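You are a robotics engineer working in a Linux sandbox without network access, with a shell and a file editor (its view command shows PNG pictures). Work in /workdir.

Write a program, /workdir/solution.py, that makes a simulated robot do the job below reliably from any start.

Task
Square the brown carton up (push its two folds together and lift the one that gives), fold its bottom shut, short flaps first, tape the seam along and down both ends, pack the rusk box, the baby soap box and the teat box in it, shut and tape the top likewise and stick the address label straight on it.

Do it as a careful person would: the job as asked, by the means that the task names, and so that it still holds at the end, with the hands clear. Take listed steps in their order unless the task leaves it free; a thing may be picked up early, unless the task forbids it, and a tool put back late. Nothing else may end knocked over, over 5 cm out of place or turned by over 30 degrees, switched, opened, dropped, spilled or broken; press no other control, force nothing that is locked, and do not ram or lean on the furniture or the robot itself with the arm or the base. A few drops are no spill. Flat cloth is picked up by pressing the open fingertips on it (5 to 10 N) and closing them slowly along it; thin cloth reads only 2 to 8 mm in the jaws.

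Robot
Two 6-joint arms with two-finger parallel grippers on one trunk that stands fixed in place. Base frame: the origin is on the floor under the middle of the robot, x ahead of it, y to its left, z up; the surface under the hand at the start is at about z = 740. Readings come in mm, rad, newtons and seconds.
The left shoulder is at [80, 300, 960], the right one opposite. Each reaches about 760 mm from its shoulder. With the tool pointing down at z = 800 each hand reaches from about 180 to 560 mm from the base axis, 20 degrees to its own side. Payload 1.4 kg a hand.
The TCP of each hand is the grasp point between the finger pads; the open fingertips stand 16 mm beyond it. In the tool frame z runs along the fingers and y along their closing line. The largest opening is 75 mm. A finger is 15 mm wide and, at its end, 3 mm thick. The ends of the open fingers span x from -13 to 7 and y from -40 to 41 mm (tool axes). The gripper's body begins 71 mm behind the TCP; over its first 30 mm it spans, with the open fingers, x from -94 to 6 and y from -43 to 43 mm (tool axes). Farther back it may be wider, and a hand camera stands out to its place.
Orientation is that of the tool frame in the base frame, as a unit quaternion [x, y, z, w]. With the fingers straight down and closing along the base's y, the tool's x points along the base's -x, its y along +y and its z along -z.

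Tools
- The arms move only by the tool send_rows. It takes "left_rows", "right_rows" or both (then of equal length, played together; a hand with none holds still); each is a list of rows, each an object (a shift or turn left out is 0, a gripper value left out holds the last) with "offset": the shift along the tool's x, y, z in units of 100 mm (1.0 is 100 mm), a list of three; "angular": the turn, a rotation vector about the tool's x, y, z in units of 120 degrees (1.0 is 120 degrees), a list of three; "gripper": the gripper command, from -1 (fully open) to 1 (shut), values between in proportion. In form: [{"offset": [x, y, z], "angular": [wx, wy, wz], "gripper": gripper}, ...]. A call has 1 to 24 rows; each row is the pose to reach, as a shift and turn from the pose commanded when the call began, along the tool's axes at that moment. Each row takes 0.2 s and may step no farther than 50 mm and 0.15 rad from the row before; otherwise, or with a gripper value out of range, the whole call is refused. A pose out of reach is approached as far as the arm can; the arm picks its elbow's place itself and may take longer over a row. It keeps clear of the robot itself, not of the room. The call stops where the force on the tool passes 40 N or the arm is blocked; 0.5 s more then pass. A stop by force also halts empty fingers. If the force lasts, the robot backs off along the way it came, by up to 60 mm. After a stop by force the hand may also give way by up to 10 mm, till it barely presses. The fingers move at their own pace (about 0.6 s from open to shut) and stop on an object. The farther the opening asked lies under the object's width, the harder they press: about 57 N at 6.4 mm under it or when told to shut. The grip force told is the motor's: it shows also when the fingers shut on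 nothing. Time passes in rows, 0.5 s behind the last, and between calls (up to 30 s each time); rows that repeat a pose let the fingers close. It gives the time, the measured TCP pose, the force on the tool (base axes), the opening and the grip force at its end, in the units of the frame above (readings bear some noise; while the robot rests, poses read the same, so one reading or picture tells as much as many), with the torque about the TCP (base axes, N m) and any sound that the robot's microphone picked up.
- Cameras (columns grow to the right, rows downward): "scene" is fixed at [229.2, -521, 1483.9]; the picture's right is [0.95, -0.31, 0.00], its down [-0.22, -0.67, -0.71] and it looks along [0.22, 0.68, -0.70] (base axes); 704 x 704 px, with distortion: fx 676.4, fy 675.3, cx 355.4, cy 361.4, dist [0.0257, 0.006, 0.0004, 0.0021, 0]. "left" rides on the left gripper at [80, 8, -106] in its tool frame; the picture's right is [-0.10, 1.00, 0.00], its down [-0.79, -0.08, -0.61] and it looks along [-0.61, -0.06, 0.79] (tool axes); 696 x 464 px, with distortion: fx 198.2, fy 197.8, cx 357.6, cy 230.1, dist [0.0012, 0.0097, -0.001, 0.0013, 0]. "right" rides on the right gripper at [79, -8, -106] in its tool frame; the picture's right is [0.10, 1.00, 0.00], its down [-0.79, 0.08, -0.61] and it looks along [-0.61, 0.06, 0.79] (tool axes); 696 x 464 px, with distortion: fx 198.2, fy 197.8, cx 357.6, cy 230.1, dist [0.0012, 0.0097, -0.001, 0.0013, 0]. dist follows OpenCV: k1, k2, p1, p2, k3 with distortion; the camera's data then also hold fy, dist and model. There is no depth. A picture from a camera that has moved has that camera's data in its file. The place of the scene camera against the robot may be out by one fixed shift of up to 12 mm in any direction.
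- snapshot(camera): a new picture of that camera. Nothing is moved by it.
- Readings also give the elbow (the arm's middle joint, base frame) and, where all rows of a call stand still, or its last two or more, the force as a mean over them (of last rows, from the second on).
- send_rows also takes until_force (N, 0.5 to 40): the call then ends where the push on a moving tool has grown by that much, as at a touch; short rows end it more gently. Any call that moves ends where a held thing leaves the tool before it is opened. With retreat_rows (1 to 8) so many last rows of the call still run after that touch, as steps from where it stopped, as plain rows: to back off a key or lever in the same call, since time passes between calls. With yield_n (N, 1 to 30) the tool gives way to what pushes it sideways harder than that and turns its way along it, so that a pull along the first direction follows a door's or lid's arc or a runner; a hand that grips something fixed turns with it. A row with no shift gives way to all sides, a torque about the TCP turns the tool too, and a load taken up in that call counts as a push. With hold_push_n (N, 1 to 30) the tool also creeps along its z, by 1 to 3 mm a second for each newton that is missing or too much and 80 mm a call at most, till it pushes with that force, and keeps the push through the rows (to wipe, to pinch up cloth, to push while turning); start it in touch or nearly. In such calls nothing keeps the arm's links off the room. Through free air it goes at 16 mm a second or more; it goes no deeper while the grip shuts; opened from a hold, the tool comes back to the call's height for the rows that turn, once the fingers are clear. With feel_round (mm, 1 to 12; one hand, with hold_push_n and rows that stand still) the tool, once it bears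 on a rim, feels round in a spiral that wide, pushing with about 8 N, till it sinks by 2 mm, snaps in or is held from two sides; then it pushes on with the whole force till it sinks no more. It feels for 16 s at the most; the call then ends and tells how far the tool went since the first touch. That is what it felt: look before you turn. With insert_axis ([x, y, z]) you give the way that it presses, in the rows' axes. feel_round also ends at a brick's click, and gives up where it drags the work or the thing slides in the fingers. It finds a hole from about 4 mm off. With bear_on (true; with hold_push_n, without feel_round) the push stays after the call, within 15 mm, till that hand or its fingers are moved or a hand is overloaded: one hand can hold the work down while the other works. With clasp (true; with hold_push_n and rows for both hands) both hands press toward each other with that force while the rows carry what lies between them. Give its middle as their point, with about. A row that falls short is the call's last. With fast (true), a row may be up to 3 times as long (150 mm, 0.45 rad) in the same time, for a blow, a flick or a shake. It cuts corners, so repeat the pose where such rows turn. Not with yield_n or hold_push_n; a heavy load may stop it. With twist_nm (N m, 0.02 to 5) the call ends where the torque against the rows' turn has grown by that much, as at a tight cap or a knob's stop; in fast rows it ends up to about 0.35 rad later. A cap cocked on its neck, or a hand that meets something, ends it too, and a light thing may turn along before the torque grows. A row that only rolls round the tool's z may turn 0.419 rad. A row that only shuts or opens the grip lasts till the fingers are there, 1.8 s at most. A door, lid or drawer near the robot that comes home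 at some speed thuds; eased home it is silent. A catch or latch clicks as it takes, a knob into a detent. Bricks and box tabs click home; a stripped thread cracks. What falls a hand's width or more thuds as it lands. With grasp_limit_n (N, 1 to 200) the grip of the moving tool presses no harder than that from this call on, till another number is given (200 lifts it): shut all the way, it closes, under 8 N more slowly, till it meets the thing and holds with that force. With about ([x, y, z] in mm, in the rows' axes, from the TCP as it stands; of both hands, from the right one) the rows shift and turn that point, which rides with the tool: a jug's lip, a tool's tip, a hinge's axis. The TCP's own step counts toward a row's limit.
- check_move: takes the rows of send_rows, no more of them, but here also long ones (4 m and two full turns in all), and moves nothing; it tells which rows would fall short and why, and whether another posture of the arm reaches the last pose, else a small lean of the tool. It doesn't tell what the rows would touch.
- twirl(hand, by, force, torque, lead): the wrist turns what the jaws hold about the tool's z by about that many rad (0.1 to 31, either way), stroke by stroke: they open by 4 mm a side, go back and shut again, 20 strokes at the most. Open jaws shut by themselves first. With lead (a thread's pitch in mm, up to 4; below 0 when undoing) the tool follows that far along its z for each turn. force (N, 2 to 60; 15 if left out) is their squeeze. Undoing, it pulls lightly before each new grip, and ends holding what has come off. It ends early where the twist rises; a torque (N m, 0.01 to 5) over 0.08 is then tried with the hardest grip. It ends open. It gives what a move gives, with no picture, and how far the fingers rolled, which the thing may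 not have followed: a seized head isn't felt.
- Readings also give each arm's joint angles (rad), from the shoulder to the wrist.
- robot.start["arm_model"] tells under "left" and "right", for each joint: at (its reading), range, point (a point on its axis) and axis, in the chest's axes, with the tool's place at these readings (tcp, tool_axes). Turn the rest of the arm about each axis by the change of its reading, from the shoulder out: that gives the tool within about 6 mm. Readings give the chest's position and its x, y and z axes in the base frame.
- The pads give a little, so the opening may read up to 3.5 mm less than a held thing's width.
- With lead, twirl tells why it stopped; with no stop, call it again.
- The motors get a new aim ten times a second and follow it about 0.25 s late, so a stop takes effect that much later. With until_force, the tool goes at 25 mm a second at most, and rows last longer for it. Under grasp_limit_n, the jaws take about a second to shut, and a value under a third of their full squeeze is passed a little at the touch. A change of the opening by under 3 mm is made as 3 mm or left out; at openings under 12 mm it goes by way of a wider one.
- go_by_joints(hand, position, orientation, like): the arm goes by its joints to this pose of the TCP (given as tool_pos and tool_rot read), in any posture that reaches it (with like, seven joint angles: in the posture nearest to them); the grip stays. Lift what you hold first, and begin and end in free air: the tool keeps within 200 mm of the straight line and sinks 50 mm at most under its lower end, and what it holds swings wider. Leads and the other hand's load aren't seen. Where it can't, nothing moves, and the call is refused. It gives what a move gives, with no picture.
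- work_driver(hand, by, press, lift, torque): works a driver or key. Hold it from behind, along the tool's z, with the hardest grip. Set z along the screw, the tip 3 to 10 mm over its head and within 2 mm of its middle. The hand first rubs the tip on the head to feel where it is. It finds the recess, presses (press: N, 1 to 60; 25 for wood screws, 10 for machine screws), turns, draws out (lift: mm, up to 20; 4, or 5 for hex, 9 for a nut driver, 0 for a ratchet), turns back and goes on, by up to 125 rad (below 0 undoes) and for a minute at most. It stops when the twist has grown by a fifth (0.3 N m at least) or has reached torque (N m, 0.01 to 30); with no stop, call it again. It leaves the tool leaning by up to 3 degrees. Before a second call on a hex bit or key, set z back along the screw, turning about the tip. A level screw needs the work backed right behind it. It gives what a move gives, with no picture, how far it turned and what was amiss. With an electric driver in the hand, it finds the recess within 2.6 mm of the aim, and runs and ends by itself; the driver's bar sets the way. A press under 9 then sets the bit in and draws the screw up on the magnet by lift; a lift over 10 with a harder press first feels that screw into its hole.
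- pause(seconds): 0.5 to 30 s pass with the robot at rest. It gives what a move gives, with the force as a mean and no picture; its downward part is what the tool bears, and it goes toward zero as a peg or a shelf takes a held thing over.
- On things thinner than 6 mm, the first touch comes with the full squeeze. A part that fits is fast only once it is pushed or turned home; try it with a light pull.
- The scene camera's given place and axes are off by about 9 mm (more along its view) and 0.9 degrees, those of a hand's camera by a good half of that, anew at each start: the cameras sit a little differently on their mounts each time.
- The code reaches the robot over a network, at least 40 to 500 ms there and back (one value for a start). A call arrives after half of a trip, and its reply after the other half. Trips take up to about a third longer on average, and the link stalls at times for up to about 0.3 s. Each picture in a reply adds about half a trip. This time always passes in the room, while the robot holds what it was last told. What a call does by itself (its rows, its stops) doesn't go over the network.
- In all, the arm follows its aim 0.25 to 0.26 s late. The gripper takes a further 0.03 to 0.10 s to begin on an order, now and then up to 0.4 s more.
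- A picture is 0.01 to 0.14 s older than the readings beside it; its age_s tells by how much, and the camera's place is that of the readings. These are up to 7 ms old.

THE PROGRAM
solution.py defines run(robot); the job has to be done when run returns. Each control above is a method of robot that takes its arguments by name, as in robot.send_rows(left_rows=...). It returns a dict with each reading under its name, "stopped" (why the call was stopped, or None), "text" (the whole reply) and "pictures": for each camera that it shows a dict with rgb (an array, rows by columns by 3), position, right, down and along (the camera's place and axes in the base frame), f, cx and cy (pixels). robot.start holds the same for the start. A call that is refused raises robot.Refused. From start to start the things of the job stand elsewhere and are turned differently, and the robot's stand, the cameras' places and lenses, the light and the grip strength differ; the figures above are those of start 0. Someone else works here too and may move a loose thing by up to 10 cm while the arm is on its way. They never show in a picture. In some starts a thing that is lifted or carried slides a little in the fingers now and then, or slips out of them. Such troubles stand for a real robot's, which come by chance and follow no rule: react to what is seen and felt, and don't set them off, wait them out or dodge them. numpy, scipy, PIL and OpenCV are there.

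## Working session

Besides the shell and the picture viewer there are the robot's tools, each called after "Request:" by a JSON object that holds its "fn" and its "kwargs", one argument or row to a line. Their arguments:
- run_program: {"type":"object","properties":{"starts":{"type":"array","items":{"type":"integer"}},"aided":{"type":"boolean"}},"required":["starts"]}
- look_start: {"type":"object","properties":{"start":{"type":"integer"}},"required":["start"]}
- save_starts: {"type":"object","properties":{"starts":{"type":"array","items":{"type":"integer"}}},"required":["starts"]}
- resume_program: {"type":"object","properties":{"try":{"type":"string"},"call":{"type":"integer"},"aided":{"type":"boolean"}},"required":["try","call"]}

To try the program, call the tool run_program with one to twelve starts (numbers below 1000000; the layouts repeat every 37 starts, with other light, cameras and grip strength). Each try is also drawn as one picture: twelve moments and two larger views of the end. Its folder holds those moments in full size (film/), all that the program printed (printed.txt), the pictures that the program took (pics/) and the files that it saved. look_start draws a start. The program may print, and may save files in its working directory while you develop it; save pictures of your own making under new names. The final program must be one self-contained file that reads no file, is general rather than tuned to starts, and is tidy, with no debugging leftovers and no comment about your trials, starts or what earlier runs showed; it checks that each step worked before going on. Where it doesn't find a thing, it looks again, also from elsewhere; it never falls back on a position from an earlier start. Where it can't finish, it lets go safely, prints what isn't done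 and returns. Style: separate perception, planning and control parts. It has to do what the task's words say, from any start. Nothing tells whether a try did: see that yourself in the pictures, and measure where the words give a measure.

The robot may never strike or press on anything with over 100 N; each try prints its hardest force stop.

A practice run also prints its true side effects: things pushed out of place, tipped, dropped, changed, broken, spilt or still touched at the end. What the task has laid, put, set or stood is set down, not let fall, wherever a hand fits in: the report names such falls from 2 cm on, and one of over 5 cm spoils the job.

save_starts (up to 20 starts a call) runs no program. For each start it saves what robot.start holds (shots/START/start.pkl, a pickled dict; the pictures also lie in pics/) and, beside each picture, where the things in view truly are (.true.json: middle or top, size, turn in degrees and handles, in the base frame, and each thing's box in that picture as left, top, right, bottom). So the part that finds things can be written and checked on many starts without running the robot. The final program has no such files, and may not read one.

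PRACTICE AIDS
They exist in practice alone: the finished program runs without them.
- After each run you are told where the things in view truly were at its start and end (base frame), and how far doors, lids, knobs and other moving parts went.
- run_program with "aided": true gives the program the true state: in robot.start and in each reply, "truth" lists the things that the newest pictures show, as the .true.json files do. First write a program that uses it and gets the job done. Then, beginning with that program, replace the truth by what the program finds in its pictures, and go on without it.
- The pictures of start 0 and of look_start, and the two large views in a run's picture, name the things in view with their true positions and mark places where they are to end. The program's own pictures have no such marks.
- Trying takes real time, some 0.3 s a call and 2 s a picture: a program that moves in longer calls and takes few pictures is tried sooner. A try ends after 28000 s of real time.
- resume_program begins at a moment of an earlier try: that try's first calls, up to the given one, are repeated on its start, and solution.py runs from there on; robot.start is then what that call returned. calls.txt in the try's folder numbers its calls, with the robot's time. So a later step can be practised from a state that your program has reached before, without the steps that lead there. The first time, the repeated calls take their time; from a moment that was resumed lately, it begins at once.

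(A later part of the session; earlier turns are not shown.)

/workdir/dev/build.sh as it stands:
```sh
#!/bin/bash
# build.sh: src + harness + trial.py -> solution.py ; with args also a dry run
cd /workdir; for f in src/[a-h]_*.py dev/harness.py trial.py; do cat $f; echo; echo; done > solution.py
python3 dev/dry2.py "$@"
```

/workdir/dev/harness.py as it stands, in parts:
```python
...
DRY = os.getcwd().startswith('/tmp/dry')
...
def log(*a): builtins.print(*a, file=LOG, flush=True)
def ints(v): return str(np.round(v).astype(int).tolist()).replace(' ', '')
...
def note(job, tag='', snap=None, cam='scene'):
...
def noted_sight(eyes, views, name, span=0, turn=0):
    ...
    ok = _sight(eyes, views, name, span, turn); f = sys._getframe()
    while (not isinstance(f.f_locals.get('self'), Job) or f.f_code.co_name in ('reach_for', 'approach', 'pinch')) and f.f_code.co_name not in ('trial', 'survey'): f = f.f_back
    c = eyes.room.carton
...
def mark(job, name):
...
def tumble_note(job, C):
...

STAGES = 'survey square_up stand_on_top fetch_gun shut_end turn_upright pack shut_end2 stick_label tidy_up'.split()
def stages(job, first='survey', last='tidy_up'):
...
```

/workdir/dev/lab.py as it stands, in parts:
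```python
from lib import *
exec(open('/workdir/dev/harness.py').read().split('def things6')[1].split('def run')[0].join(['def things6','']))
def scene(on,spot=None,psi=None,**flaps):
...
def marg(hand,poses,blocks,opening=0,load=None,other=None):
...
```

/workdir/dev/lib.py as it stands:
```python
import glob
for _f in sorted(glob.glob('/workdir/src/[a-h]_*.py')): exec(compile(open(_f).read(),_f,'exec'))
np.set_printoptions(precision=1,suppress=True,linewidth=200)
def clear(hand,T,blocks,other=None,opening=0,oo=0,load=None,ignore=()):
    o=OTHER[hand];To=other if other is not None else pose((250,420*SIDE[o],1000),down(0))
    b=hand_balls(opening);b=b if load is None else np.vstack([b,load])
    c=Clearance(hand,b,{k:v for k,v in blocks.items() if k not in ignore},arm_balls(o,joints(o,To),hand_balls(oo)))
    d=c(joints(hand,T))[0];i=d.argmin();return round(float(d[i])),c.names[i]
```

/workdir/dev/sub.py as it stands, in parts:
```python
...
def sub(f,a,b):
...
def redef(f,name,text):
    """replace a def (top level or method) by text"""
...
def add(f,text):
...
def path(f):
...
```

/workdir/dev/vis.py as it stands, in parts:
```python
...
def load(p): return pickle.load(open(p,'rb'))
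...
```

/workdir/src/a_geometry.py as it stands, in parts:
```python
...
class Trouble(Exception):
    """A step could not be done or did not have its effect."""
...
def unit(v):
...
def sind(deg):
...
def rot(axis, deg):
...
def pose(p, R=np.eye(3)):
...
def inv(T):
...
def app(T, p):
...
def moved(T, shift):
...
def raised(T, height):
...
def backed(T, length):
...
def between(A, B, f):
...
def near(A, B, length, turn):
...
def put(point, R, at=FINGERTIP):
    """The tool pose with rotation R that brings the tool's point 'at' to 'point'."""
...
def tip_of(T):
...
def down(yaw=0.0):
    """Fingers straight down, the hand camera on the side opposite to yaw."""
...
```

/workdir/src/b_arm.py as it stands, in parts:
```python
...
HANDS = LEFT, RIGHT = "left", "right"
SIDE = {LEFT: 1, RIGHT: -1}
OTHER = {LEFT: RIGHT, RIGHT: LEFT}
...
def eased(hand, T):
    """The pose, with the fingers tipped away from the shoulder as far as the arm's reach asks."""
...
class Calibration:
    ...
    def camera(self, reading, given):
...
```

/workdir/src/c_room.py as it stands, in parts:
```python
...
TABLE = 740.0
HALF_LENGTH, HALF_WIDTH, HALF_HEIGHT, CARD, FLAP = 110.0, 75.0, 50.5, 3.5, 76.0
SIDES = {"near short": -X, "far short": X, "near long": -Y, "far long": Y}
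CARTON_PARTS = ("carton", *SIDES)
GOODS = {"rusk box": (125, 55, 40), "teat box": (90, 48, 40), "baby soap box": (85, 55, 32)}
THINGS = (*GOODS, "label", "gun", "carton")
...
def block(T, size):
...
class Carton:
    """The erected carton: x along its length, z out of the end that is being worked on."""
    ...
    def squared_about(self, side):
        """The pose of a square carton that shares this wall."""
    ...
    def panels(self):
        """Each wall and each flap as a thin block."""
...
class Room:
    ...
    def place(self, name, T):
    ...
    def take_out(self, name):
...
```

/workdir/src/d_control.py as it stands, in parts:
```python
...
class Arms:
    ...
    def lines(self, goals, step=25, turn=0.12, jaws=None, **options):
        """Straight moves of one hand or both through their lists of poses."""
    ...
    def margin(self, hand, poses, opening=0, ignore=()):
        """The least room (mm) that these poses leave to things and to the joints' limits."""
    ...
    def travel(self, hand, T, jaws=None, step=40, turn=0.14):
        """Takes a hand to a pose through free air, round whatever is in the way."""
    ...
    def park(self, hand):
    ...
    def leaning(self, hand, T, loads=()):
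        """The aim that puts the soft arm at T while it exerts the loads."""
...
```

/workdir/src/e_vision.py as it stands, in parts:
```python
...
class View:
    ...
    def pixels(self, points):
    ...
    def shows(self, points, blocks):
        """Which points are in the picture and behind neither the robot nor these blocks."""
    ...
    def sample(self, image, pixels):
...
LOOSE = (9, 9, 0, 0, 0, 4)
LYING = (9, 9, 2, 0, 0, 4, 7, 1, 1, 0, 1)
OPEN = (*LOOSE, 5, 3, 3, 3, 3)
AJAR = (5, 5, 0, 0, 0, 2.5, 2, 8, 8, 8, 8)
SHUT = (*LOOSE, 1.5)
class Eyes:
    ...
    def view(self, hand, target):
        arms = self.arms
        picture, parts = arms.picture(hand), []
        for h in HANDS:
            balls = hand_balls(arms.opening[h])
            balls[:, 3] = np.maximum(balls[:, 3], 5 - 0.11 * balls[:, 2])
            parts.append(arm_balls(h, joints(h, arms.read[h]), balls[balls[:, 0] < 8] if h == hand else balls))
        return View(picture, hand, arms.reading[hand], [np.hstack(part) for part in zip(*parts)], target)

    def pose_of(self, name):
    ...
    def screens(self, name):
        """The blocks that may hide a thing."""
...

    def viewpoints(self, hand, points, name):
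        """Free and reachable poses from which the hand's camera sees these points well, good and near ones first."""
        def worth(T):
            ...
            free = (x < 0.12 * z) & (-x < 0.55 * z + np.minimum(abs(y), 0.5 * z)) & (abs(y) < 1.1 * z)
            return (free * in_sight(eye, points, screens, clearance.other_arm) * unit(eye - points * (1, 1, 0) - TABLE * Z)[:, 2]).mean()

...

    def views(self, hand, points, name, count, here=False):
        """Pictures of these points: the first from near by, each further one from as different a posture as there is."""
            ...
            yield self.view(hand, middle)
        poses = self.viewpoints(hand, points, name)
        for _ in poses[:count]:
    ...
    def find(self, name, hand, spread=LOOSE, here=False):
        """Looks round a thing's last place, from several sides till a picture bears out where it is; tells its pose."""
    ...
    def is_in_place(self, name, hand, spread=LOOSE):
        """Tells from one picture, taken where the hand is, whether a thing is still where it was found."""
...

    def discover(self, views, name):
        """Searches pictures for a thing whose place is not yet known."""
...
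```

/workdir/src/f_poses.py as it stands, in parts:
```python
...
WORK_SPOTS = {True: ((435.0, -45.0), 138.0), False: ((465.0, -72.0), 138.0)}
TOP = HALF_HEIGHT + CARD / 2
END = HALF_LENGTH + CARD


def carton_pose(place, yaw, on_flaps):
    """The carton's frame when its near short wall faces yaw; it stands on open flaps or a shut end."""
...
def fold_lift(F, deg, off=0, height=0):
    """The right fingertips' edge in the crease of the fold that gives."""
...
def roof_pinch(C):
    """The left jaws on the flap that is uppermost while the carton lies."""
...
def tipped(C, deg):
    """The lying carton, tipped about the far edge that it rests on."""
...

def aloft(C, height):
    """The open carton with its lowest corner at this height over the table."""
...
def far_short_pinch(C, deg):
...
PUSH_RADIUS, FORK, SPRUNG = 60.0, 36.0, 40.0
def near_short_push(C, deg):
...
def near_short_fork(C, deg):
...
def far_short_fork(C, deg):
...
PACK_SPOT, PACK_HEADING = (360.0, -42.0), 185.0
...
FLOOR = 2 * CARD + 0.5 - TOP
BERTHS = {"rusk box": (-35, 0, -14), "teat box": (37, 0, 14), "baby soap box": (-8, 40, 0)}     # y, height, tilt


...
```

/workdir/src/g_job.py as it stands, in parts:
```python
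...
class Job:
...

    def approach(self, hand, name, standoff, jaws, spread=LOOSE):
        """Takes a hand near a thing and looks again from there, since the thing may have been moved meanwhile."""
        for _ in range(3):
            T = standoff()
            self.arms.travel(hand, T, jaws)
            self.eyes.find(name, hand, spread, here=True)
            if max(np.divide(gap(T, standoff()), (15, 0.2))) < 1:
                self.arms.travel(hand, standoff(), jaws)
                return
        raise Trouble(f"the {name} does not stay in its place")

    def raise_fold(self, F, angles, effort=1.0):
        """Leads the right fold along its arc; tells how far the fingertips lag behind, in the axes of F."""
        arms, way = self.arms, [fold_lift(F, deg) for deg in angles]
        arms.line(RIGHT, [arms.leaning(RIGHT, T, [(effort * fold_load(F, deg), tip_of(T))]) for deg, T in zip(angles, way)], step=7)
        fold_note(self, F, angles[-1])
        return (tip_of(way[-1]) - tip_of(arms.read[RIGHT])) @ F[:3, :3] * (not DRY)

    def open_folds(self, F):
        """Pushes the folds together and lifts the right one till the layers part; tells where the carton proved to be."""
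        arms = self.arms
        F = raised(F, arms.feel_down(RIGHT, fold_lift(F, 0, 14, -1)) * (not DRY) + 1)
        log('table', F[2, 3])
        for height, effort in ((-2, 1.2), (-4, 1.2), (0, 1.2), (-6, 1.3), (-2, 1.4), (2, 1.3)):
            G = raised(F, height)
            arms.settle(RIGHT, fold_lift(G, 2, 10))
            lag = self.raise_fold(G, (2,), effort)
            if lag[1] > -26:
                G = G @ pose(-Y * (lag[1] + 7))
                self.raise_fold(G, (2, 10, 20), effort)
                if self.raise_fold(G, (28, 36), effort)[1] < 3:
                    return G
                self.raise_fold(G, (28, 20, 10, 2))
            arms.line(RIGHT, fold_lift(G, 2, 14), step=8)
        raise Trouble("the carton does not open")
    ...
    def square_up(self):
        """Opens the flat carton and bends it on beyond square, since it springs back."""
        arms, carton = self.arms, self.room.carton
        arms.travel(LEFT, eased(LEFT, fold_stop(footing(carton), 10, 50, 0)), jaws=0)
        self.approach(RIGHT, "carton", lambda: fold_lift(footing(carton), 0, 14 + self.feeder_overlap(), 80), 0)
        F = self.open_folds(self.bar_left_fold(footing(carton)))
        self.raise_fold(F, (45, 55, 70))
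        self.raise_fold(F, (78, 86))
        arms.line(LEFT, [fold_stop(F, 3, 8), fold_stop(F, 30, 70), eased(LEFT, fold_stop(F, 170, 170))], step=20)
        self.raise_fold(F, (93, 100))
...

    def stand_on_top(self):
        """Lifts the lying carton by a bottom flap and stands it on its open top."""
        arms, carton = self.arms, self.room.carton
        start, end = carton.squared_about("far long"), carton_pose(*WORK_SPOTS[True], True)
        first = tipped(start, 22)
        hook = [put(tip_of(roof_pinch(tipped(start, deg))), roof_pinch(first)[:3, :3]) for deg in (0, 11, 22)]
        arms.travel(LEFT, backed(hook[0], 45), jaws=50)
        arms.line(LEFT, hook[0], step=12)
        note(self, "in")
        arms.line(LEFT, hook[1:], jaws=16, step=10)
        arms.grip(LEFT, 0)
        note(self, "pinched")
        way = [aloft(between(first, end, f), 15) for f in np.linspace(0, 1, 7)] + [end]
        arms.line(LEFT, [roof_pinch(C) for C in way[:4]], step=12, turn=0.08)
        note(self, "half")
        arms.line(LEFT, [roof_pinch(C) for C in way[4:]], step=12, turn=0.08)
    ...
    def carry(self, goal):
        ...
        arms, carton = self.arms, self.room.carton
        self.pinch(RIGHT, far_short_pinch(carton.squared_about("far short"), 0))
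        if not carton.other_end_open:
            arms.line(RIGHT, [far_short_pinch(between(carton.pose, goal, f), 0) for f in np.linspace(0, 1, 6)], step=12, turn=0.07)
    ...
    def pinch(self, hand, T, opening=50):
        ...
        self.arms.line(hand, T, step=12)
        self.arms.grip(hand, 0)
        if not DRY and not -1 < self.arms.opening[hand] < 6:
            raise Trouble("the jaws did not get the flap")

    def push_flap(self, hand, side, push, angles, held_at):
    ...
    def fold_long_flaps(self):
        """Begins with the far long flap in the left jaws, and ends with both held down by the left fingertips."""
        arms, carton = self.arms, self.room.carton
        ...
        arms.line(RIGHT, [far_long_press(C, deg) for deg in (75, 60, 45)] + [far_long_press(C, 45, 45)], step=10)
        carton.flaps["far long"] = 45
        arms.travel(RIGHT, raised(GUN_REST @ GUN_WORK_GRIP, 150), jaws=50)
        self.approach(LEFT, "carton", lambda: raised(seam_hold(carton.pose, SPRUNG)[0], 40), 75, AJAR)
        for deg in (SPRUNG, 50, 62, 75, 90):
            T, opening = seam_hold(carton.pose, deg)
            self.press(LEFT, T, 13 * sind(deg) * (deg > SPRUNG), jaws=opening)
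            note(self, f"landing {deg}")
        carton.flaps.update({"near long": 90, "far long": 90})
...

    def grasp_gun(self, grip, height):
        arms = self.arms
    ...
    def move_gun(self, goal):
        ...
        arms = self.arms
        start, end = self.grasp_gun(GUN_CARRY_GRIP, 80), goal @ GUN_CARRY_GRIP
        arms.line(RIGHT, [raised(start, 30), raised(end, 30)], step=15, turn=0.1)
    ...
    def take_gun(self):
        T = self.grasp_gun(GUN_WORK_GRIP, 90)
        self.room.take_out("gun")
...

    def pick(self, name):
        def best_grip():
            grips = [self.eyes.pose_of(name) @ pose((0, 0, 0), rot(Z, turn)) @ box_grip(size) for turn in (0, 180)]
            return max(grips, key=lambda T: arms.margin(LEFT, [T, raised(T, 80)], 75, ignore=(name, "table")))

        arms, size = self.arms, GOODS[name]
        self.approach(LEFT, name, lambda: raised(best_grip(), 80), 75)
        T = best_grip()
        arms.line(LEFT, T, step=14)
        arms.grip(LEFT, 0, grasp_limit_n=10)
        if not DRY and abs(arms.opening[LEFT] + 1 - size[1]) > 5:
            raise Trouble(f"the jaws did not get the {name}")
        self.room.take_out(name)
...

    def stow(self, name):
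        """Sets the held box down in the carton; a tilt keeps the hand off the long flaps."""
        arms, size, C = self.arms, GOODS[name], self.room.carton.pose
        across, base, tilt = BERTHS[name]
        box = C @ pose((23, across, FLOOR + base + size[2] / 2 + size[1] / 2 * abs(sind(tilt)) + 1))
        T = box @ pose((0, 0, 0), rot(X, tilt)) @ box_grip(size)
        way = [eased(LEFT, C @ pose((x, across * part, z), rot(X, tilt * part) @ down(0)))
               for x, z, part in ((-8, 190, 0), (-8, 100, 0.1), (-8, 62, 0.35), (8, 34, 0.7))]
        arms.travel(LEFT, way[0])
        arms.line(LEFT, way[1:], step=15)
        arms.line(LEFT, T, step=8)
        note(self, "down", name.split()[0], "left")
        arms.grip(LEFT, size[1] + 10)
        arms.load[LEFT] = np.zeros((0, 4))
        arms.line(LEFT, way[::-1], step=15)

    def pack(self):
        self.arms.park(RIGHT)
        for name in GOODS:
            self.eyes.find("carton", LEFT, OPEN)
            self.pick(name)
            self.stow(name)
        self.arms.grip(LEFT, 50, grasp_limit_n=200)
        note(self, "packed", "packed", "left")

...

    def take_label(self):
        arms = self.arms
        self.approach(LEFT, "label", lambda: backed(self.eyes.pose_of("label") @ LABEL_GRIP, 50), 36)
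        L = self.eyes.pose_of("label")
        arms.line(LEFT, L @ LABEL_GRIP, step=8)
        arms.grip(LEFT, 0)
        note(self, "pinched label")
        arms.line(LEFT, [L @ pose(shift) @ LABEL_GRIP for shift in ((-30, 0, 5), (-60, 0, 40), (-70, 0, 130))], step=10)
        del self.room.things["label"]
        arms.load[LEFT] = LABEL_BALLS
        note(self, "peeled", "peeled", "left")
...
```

```bash
cd /workdir; cat > /tmp/e.py <<'E'
import sys; sys.path.insert(0,'/workdir/dev')
from sub import *
sub('e','def viewpoints(self, hand, points, name):','def viewpoints(self, hand, points, name, normal):')
sub('e','unit(eye - points * (1, 1, 0) - TABLE * Z)[:, 2]).mean()','(unit(eye - points) @ normal)).mean()')
sub('e','def views(self, hand, points, name, count, here=False):','def views(self, hand, points, name, count, here=False, normal=Z):')
sub('e','self.viewpoints(hand, points, name)','self.viewpoints(hand, points, name, normal)')
sub('e','AJAR = (5, 5, 0, 0, 0, 2.5, 2, 8, 8, 8, 8)','AJAR = (5, 5, 0, 0, 0, 2.5, 2, 0, 0, 8, 8)')
sub('e','    def discover(','''    def sees_tape(self, hand, line, normal):
        """Tells whether the carton is more orange all along a line of its own than beside it."""
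        C = self.room.carton.pose
        points = app(C, np.linspace(*line, 12)[:, None] + np.outer((-5, 5, -50, 50), Y) + normal)
        for view in self.views(hand, points.reshape(-1, 3), None, 3, normal=C[:3, :3] @ unit(normal + Z)):
            view.camera = self.arms.calibration[hand].camera(view.reading, view.given)
            orange = view.sample(view.tone, view.pixels(points)) @ (1, 0, -1)
            covered = orange[:, :2].min(1) > np.median(orange[:, 2:]) + 0.15
            tape_note(self, view, orange, covered)
            if DRY or (covered & view.shows(points[:, 0], self.screens(None))).mean() > 0.9:
                return True
        return False

    def discover(''')
add('/workdir/dev/harness.py','''
def tape_note(eyes, view, orange, covered):
    if not DRY: log(f'@{view.n} tape {view.hand[0]}', ints(100 * (orange[:, :2].min(1) - np.median(orange[:, 2:]))))
''')
redef('g','approach','''    def approach(self, hand, name, standoff, jaws, spread=LOOSE):
        """Takes a hand near a thing and looks again from there, since the thing may have been moved meanwhile."""
        for _ in range(3):
            before = self.eyes.pose_of(name)
            self.arms.travel(hand, standoff(), jaws)
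            if near(before, self.eyes.find(name, hand, spread, here=True), 15, 0.15):
                self.arms.travel(hand, standoff(), jaws)
                return
        raise Trouble(f"the {name} does not stay in its place")

    def reach_for(self, hand, name, grip, back, jaws, spread=LOOSE):
        """Brings a hand along its fingers to the pose grip() at a thing; where the thing is gone by then, it begins anew."""
        last = np.eye(4)
        for _ in range(3):
            self.approach(hand, name, lambda: eased(hand, backed(grip(), back)), jaws, spread)
            standoff, T = self.arms.aim[hand], grip()
            self.arms.line(hand, T, step=12)
            if near(last, T, 8, 0.08) or self.eyes.is_in_place(name, hand, spread):
                return T
            self.arms.line(hand, standoff, step=12)
            last = T
        raise Trouble(f"the {name} does not stay in its place")

    def shut_on(self, hand, what, width, tolerance, **options):
        self.arms.grip(hand, 0, **options)
        if not DRY and abs(self.arms.opening[hand] - width) > tolerance:
            raise Trouble(f"the jaws did not get the {what}")
''')
sub('g','''                self.raise_fold(G, (2, 10, 20), effort)
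                if self.raise_fold(G, (28, 36), effort)[1] < 3:
                    return G
                self.raise_fold(G, (28, 20, 10, 2))
''','''                if self.raise_fold(G, (2, 10, 20), effort)[1] > -22 and -15 < self.raise_fold(G, (28, 36), effort)[1] < 3:
                    return G
                arms.line(RIGHT, [fold_lift(G, deg) for deg in (20, 10, 4)], step=8)
''')
sub('g','''        self.raise_fold(F, (78, 86))
''','''        if self.raise_fold(F, (78, 86))[2] > 9:
            raise Trouble("the fold slipped from the fingers")
''')
redef('g','stand_on_top','''    def stand_on_top(self):
        """Lifts the lying carton by a bottom flap and stands it on its open top."""
        arms, carton = self.arms, self.room.carton
        self.reach_for(LEFT, "carton", lambda: roof_hook(carton.squared_about("far long"), 0), 45, 50, LYING)
        start, end = carton.squared_about("far long"), carton_pose(*WORK_SPOTS[True], True)
        arms.line(LEFT, [roof_hook(start, deg) for deg in (TIPPED / 2, TIPPED)], jaws=16, step=10)
        self.shut_on(LEFT, "flap", CARD, 2.3)
        way = [aloft(between(tipped(start, TIPPED), end, f), 15) for f in np.linspace(0, 1, 7)] + [end]
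        arms.line(LEFT, [roof_pinch(C) for C in way], step=12, turn=0.08)
        carton.pose = end @ inv(start) @ carton.pose
        note(self, "down")
        arms.grip(LEFT, 40)
        arms.line(LEFT, backed(roof_pinch(end), 45), step=12)
        note(self, "stood")
''')
sub('f','def aloft(','''def roof_hook(C, deg):
    """The open jaws lift that flap while the carton tips; they are turned as they will be once it is TIPPED."""
    return put(tip_of(roof_pinch(tipped(C, deg))), roof_pinch(tipped(C, TIPPED))[:3, :3])


def aloft(''')
sub('f','END = HALF_LENGTH + CARD\n','END = HALF_LENGTH + CARD\nTIPPED = 22\n')
sub('g','''        self.pinch(RIGHT, far_short_pinch(carton.squared_about("far short"), 0))
''','''        self.reach_for(RIGHT, "carton", lambda: far_short_pinch(carton.squared_about("far short"), 0), 45, 50, OPEN)
        self.shut_on(RIGHT, "flap", CARD, 2.3)
''')
sub('g','''        self.arms.grip(hand, 0)
        if not DRY and not -1 < self.arms.opening[hand] < 6:
            raise Trouble("the jaws did not get the flap")
''','''        self.shut_on(hand, "flap", CARD, 2.3)
''')
sub('g','''        carton.flaps["far long"] = 45
        arms.travel(RIGHT, raised(GUN_REST @ GUN_WORK_GRIP, 150), jaws=50)
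''','''        carton.flaps["far long"] = 45

    def hold_seam(self):
        """Presses both long flaps shut with the left fingertips."""
        arms, carton = self.arms, self.room.carton
        arms.park(RIGHT)
''')
sub('g','''"""Begins with the far long flap in the left jaws, and ends with both held down by the left fingertips."""''','''"""Begins with the far long flap in the left jaws, and leaves both long flaps ajar over the short ones."""''')
redef('g','grasp_gun','''    def grasp_gun(self, grip):
        T = self.reach_for(RIGHT, "gun", lambda: self.eyes.pose_of("gun") @ grip, 85, 60)
        self.shut_on(RIGHT, "tape gun", 22, 4)
        return T
''')
sub('g','self.grasp_gun(GUN_CARRY_GRIP, 80)','self.grasp_gun(GUN_CARRY_GRIP)')
sub('g','self.grasp_gun(GUN_WORK_GRIP, 90)','self.grasp_gun(GUN_WORK_GRIP)')
redef('g','tumble','''    def tumble(self, way, axle):
        """Clasps the carton between the fingertips, at both ends of an axle across it, and takes it along way(its pose)."""
        arms, carton, slack = self.arms, self.room.carton, 0.0
        normals = {hand: SIDE[hand] * Y for hand in HANDS}

        def best_touch(hand):
            C, n = carton.pose, normals[hand]
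            touches = [inv(C) @ wall_touch(app(C, axle + n * (HALF_WIDTH + CARD)), C[:3, :3] @ n, lean, slant)
                       for lean in range(-70, 71, 7) for slant in (36, 45, 54)]
            return max(touches, key=lambda T: arms.margin(hand, [C @ moved(T, 20 * n)] + [D @ T for D in way(C)],
                                                          ignore=(*CARTON_PARTS, "other arm")))

        def aim(hand, C, out, push=0):
            T = C @ moved(touches[hand], normals[hand] * out)
            return arms.leaning(hand, T, [(-push * C[:3, :3] @ normals[hand], tip_of(T))])

        for _ in range(3):
            before, touches = carton.pose, {hand: best_touch(hand) for hand in HANDS}
            for hand in HANDS[::-1]:
                self.approach(hand, "carton", lambda: aim(hand, carton.pose, 20), 0, SHUT)
            if near(before, carton.pose, 12, 0.1):
                break
        arms.lines({hand: aim(hand, carton.pose, 2) for hand in HANDS}, step=8)
        for C in [carton.pose] * 2 + way(carton.pose):
            arms.lines({hand: aim(hand, C, slack, 9) for hand in HANDS}, step=10, turn=0.1)
            beyond = np.mean([normals[hand] @ (tip_of(inv(C) @ arms.read[hand]) - tip_of(touches[hand])) for hand in HANDS])
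            slack += 0.7 * (beyond - slack) * (not DRY)
            carton.pose = C
            note(self, f"clasp {beyond:.0f}"); tumble_note(self, C)
            if slack < -14:
                raise Trouble("the carton is not between the hands")
        arms.lines({hand: aim(hand, C, slack + 2) for hand in HANDS}, step=4)
        arms.lines({hand: aim(hand, C, 22) for hand in HANDS}, step=10)
''')
redef('g','turn_upright','''    def turn_onto_wall(self):
        """The first quarter turn, onto the far short wall."""
        spot = PACK_SPOT, PACK_HEADING
        turn = [tumbled(*spot, height, deg) for height, deg in ((185, 30), (180, 60), (END + 22, 90), (END - 3, 90))]
        self.tumble(lambda C: [raised(C, 20), between(raised(C, 20), tumbled(*spot, 185, 15), 0.6)] + turn, -10 * Z)
        self.room.carton.pose = tumbled(*spot, END, 90)
        self.eyes.find("carton", RIGHT, SHUT)

    def turn_upright(self):
        """The second quarter turn, onto the taped bottom."""
        spot = PACK_SPOT, PACK_HEADING
        turn = [tumbled(*spot, height, deg) for height, deg in ((END + 20, 90), (145, 120), (125, 150), (78, 180), (TOP - 1, 180))]
        self.tumble(lambda C: [raised(C, 12)] + turn, -28 * Z)
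        self.room.carton = Carton(carton_pose(*spot, False), False)
        self.arms.park(RIGHT)
        self.eyes.find("carton", LEFT, OPEN)
''')
redef('g','pick','''    def pick(self, name):
        arms, size, box = self.arms, GOODS[name], self.eyes.pose_of(name)
        grip = max((pose((0, 0, 0), rot(Z, turn)) @ box_grip(size) for turn in (0, 180)),
                   key=lambda T: arms.margin(LEFT, [box @ T, raised(box @ T, 80)], 75, ignore=(name, "table")))
        T = self.reach_for(LEFT, name, lambda: self.eyes.pose_of(name) @ grip, 80, 75)
        self.shut_on(LEFT, name, size[1] - 1, 4, grasp_limit_n=10)
        self.room.take_out(name)
        corners = np.array([(x, y, -1) for x in (-1, 0, 1) for y in (-1, 1)]) * size / 2
        arms.load[LEFT] = np.c_[app(inv(box_grip(size)), corners), np.zeros(6)]
        arms.line(LEFT, eased(LEFT, raised(T, 80)), step=14)
        note(self, "pinched " + name, "held_" + name[:4], "left")
''')
redef('g','stow','''    def stow(self, name):
        """Sets the held box down in the carton."""
        arms, carton, way = self.arms, self.room.carton, stowing_way(name)
        self.reach_for(LEFT, "carton", lambda: eased(LEFT, carton.pose @ way[0]), 42, None, OPEN)
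        way = [arms.aim[LEFT]] + [eased(LEFT, carton.pose @ T) for T in way[1:]]
        arms.line(LEFT, way[1:-1], step=15)
        arms.line(LEFT, way[-1], step=8)
        note(self, "down", name.split()[0], "left")
        arms.grip(LEFT, GOODS[name][1] + 7)
        arms.load[LEFT] = np.zeros((0, 4))
        self.room.place(name, carton.pose @ berth(name))
        arms.line(LEFT, way[::-1] + [eased(LEFT, raised(way[0], 42))], step=15)
        self.eyes.is_in_place(name, LEFT)
''')
redef('g','pack','''    def pack(self):
        for name in GOODS:
            self.pick(name)
            self.stow(name)
        for name in GOODS:
            self.room.take_out(name)
        self.arms.grip(LEFT, 50, grasp_limit_n=200)
''')
redef('g','shut_end','''    def fold_end(self):
        carton = self.room.carton
        self.arms.park(LEFT)
        self.eyes.find("carton", RIGHT, OPEN)
        self.carry(carton_pose(*WORK_SPOTS[carton.other_end_open], carton.other_end_open))
        self.fold_short_flaps()
        mark(self, "short")
        self.fold_long_flaps()

    def tape_end(self):
        self.hold_seam()
        self.take_gun()
        self.tape_seam()
        self.lay_gun_down()
        self.eyes.find("carton", LEFT, SHUT)
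        for hand, line, normal in TAPE_LINES:
            self.arms.park(OTHER[hand])
            if not self.eyes.sees_tape(hand, line, normal):
                raise Trouble("the tape does not cover the seam and both ends")
''')
sub('g','''        self.approach(LEFT, "label", lambda: backed(self.eyes.pose_of("label") @ LABEL_GRIP, 50), 36)
        L = self.eyes.pose_of("label")
        arms.line(LEFT, L @ LABEL_GRIP, step=8)
''','''        self.reach_for(LEFT, "label", lambda: self.eyes.pose_of("label") @ LABEL_GRIP, 50, 36)
        L = self.eyes.pose_of("label")
''')
sub('g','''        del self.room.things["label"]
''','''        if not DRY and self.eyes.is_in_place("label", LEFT):
            raise Trouble("the label did not come off its feeder")
        del self.room.things["label"]
''')
sub('g','''        arms = self.arms
        arms.park(RIGHT)
        S = self.eyes.find("carton", LEFT, SHUT) @ LABEL_SPOT
        self.take_label()
        arms.travel(RIGHT, label_dab(S @ pose(-50 * Y), 100, 60), jaws=0)
        arms.travel(LEFT, label_hold(S, 100))
''','''        arms, carton = self.arms, self.room.carton
        for _ in range(2):
            self.approach(RIGHT, "carton", lambda: label_dab(carton.pose @ LABEL_SPOT @ pose(-50 * Y), 100, 60), 0, SHUT)
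            S = carton.pose @ LABEL_SPOT
            arms.travel(LEFT, label_hold(S, 100))
''')
sub('c','GOODS = {"rusk box": (125, 55, 40), "teat box": (90, 48, 40), "baby soap box": (85, 55, 32)}','GOODS = {"rusk box": (125, 55, 40), "baby soap box": (85, 55, 32), "teat box": (90, 48, 40)}')
sub('f','''BERTHS = {"rusk box": (-35, 0, -14), "teat box": (37, 0, 14), "baby soap box": (-8, 40, 0)}     # y, height, tilt
''','''BERTHS = {"rusk box": (-38, 0, -18), "baby soap box": (31, 0, 9), "teat box": (-29, 40, -9)}     # y, height, tilt


def berth(name):
    across, base, _ = BERTHS[name]
    return pose((23, across, FLOOR + base + GOODS[name][2] / 2))


def stowing_way(name):
    """The hand's poses from the carton's mouth to a box's berth; a tilt keeps the hand off the long flaps."""
    (across, _, tilt), size = BERTHS[name], GOODS[name]
    last = raised(berth(name), size[1] / 2 * abs(sind(tilt)) + 1) @ pose((0, 0, 0), rot(X, tilt)) @ box_grip(size)
    stages = (-8, 148, 0), (-8, 100, 0.1), (-8, 62, 0.35), (7, 34, 0.65)
    return [pose((x, across * part, z), rot(X, tilt * part) @ down(0)) for x, z, part in stages if z > last[2, 3] + 15] + [last]
''')
add('f','''

# Where the tape has to be, with the hand that can look there and the surface's normal.
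TAPE_LINES = ((LEFT, ((-105, 0, TOP), (105, 0, TOP)), Z),
              (LEFT, ((-END, 0, TOP - 10), (-END, 0, TOP - 32)), -X),
              (RIGHT, ((END, 0, TOP - 10), (END, 0, TOP - 32)), X))
''')
sub('/workdir/dev/harness.py',"'survey square_up stand_on_top fetch_gun shut_end turn_upright pack shut_end2 stick_label tidy_up'","'survey square_up stand_on_top fetch_gun fold_end tape_end turn_onto_wall turn_upright pack fold_end2 tape_end2 take_label stick_label tidy_up'")
sub('g','''    def take_label(self):
        arms = self.arms
''','''    def take_label(self):
        arms = self.arms
        arms.park(RIGHT)
''')
E
python3 /tmp/e.py; S=4 dev/build.sh -a | grep -v '^==\|^gun\|^table' | grep -E 'stow|pick|FAIL|dry|tumble'
cat > /tmp/a.py <<'E'
import sys; sys.path.insert(0,'/workdir/dev')
from lab import *
C=carton_pose(PACK_SPOT,PACK_HEADING,False);c=Carton(C,False)
B={f'{list(SIDES)[i//3]}{i%3}':b for i,b in enumerate(c.panels())}
for n in GOODS:
    w=[eased(LEFT,C@T) for T in stowing_way(n)]
    for op in (GOODS[n][1],GOODS[n][1]+7): print(n,op,[marg(LEFT,[between(a,b,f) for f in (.3,.6,1)],B,op) for a,b in zip(w,w[1:])],[marg(LEFT,[w[-1]],{k:B[k]},op) for k in B if k in ('near long1','rusk box','far short1')])
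    B[n]=block(C@berth(n),GOODS[n])
C=carton_pose(*WORK_SPOTS[False],False);B={n:block(C@berth(n),GOODS[n]) for n in GOODS}
print([marg(LEFT,[near_short_push(C,d)],B) for d in (84,100,115,130,163)],marg(RIGHT,[far_short_fork(C,90)],B,FORK),marg(LEFT,[near_short_fork(C,80)],B,FORK))
E
python3 /tmp/a.py
```

```text
! tumble:1612 {'m': 0.12, 'l:carton': 3, 'r:carton': 3}
! tumble:1614 {'m': 0.13, 'l:carton': -44, 'l:near short': -2, 'l:far long': -2, 'r:carton': -21, 'r:near short': 3, 'r:near long': -1}
! tumble:1621 {'m': 0.36, 'l:carton': -10, 'r:carton': -11}
! stow:1658 {'m': 0.17, 'l:carton': -48}
! stow:1659 {'m': 0.3, 'l:carton': -52, 'l:far short': -2, 'l:near long': 8, 'l:far long': 8, 'l:rusk box': 2}
! stow:1661 {'m': 0.36, 'l:carton': -52, 'l:far short': -2, 'l:near long': 8, 'l:far long': 8, 'l:rusk box': 2}
! stow:1664 {'m': 0.17, 'l:rusk box': 1, 'l:carton': -52, 'l:near long': 6, 'l:baby soap box': 3, 'l:far short': -2, 'l:far long': 0, 'l:teat box': -2}
dry t 879 cpu 14.2
rusk box 55 [(24, 'J4@0'), (17, 'near long1'), (9, 'far short1'), (9, 'far short1')] [(9, 'far short1'), (10, 'near long1')]
rusk box 62 [(24, 'J4@0'), (13, 'near long1'), (8, 'near long1'), (7, 'near long0')] [(9, 'far short1'), (7, 'near long1')]
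baby soap box 55 [(20, 'J4@2'), (16, 'far long1'), (9, 'far short1'), (-2, 'far short1')] [(-2, 'far short1'), (8, 'near long1'), (4, 'rusk box')]
baby soap box 62 [(20, 'J4@2'), (12, 'far long1'), (6, 'far long1'), (-2, 'far short1')] [(-2, 'far short1'), (8, 'near long1'), (1, 'rusk box')]
teat box 48 [(23, 'J4@0'), (20, 'near long1'), (9, 'far short1')] [(9, 'far short1'), (10, 'near long1'), (24, 'rusk box')]
teat box 55 [(23, 'J4@0'), (16, 'near long1'), (6, 'near long1')] [(9, 'far short1'), (6, 'near long1'), (24, 'rusk box')]
[(34, 'teat box'), (22, 'teat box'), (23, 'teat box'), (27, 'rusk box'), (39, 'teat box')] (11, 'teat box') (37, 'teat box')
```

```bash
cd /workdir; cat > /tmp/e.py <<'E'
import sys; sys.path.insert(0,'/workdir/dev')
from sub import *
sub('f','''(-38, 0, -18), "baby soap box": (31, 0, 9), "teat box": (-29, 40, -9)}     # y, height, tilt''','''(20, -38, 0, -18), "baby soap box": (10, 32, 0, 9), "teat box": (20, -29, 40, -9)}     # x, y, height, tilt''')
sub('f','''    across, base, _ = BERTHS[name]
    return pose((23, across,''','''    along, across, base, _ = BERTHS[name]
    return pose((along, across,''')
sub('f','(across, _, tilt), size','(_, across, _, tilt), size')
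sub('f','(7, 34, 0.65)','(-3, 34, 0.65)')
E
python3 /tmp/e.py; python3 /tmp/a.py | cut -c1-150; S=4 dev/build.sh | grep -v '^==\|^gun\|^table'
```

```text
rusk box 55 [(24, 'J4@0'), (17, 'near long1'), (11, 'near short1'), (7, 'near short1')] [(12, 'far short1'), (10, 'near long1')]
rusk box 62 [(24, 'J4@0'), (13, 'near long1'), (8, 'near long1'), (7, 'near long0')] [(12, 'far short1'), (7, 'near long1')]
baby soap box 55 [(20, 'J4@2'), (15, 'far long1'), (9, 'far long1'), (0, 'near short1')] [(9, 'far short1'), (8, 'near long1'), (5, 'rusk box')]
baby soap box 62 [(20, 'J4@2'), (12, 'far long1'), (5, 'far long1'), (-1, 'far long1')] [(9, 'far short1'), (8, 'near long1'), (2, 'rusk box')]
teat box 48 [(23, 'J4@0'), (20, 'near long1'), (10, 'near long1')] [(12, 'far short1'), (10, 'near long1'), (24, 'rusk box')]
teat box 55 [(23, 'J4@0'), (16, 'near long1'), (6, 'near long1')] [(12, 'far short1'), (6, 'near long1'), (24, 'rusk box')]
[(32, 'teat box'), (19, 'teat box'), (20, 'teat box'), (25, 'rusk box'), (36, 'teat box')] (11, 'teat box') (37, 'teat box')
! carry:1414 {'m': 0.03}
! roll_tape:1551 {'m': 0.07}
! tape_seam:1585 {'m': 0.09, 'r:other arm': 3}
! stow:1659 {'m': 0.33, 'l:rusk box': 2}
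! stow:1661 {'m': 0.4, 'l:rusk box': 2}
! stow:1664 {'m': 0.17, 'l:rusk box': 2, 'l:baby soap box': 3, 'l:teat box': -2}
! take_label:1702 {'m': 0.7, 'l:label': 0}
! stick_label:1715 {'m': 0.45, 'l:other arm': 6}
dry t 879 cpu 14.2
```

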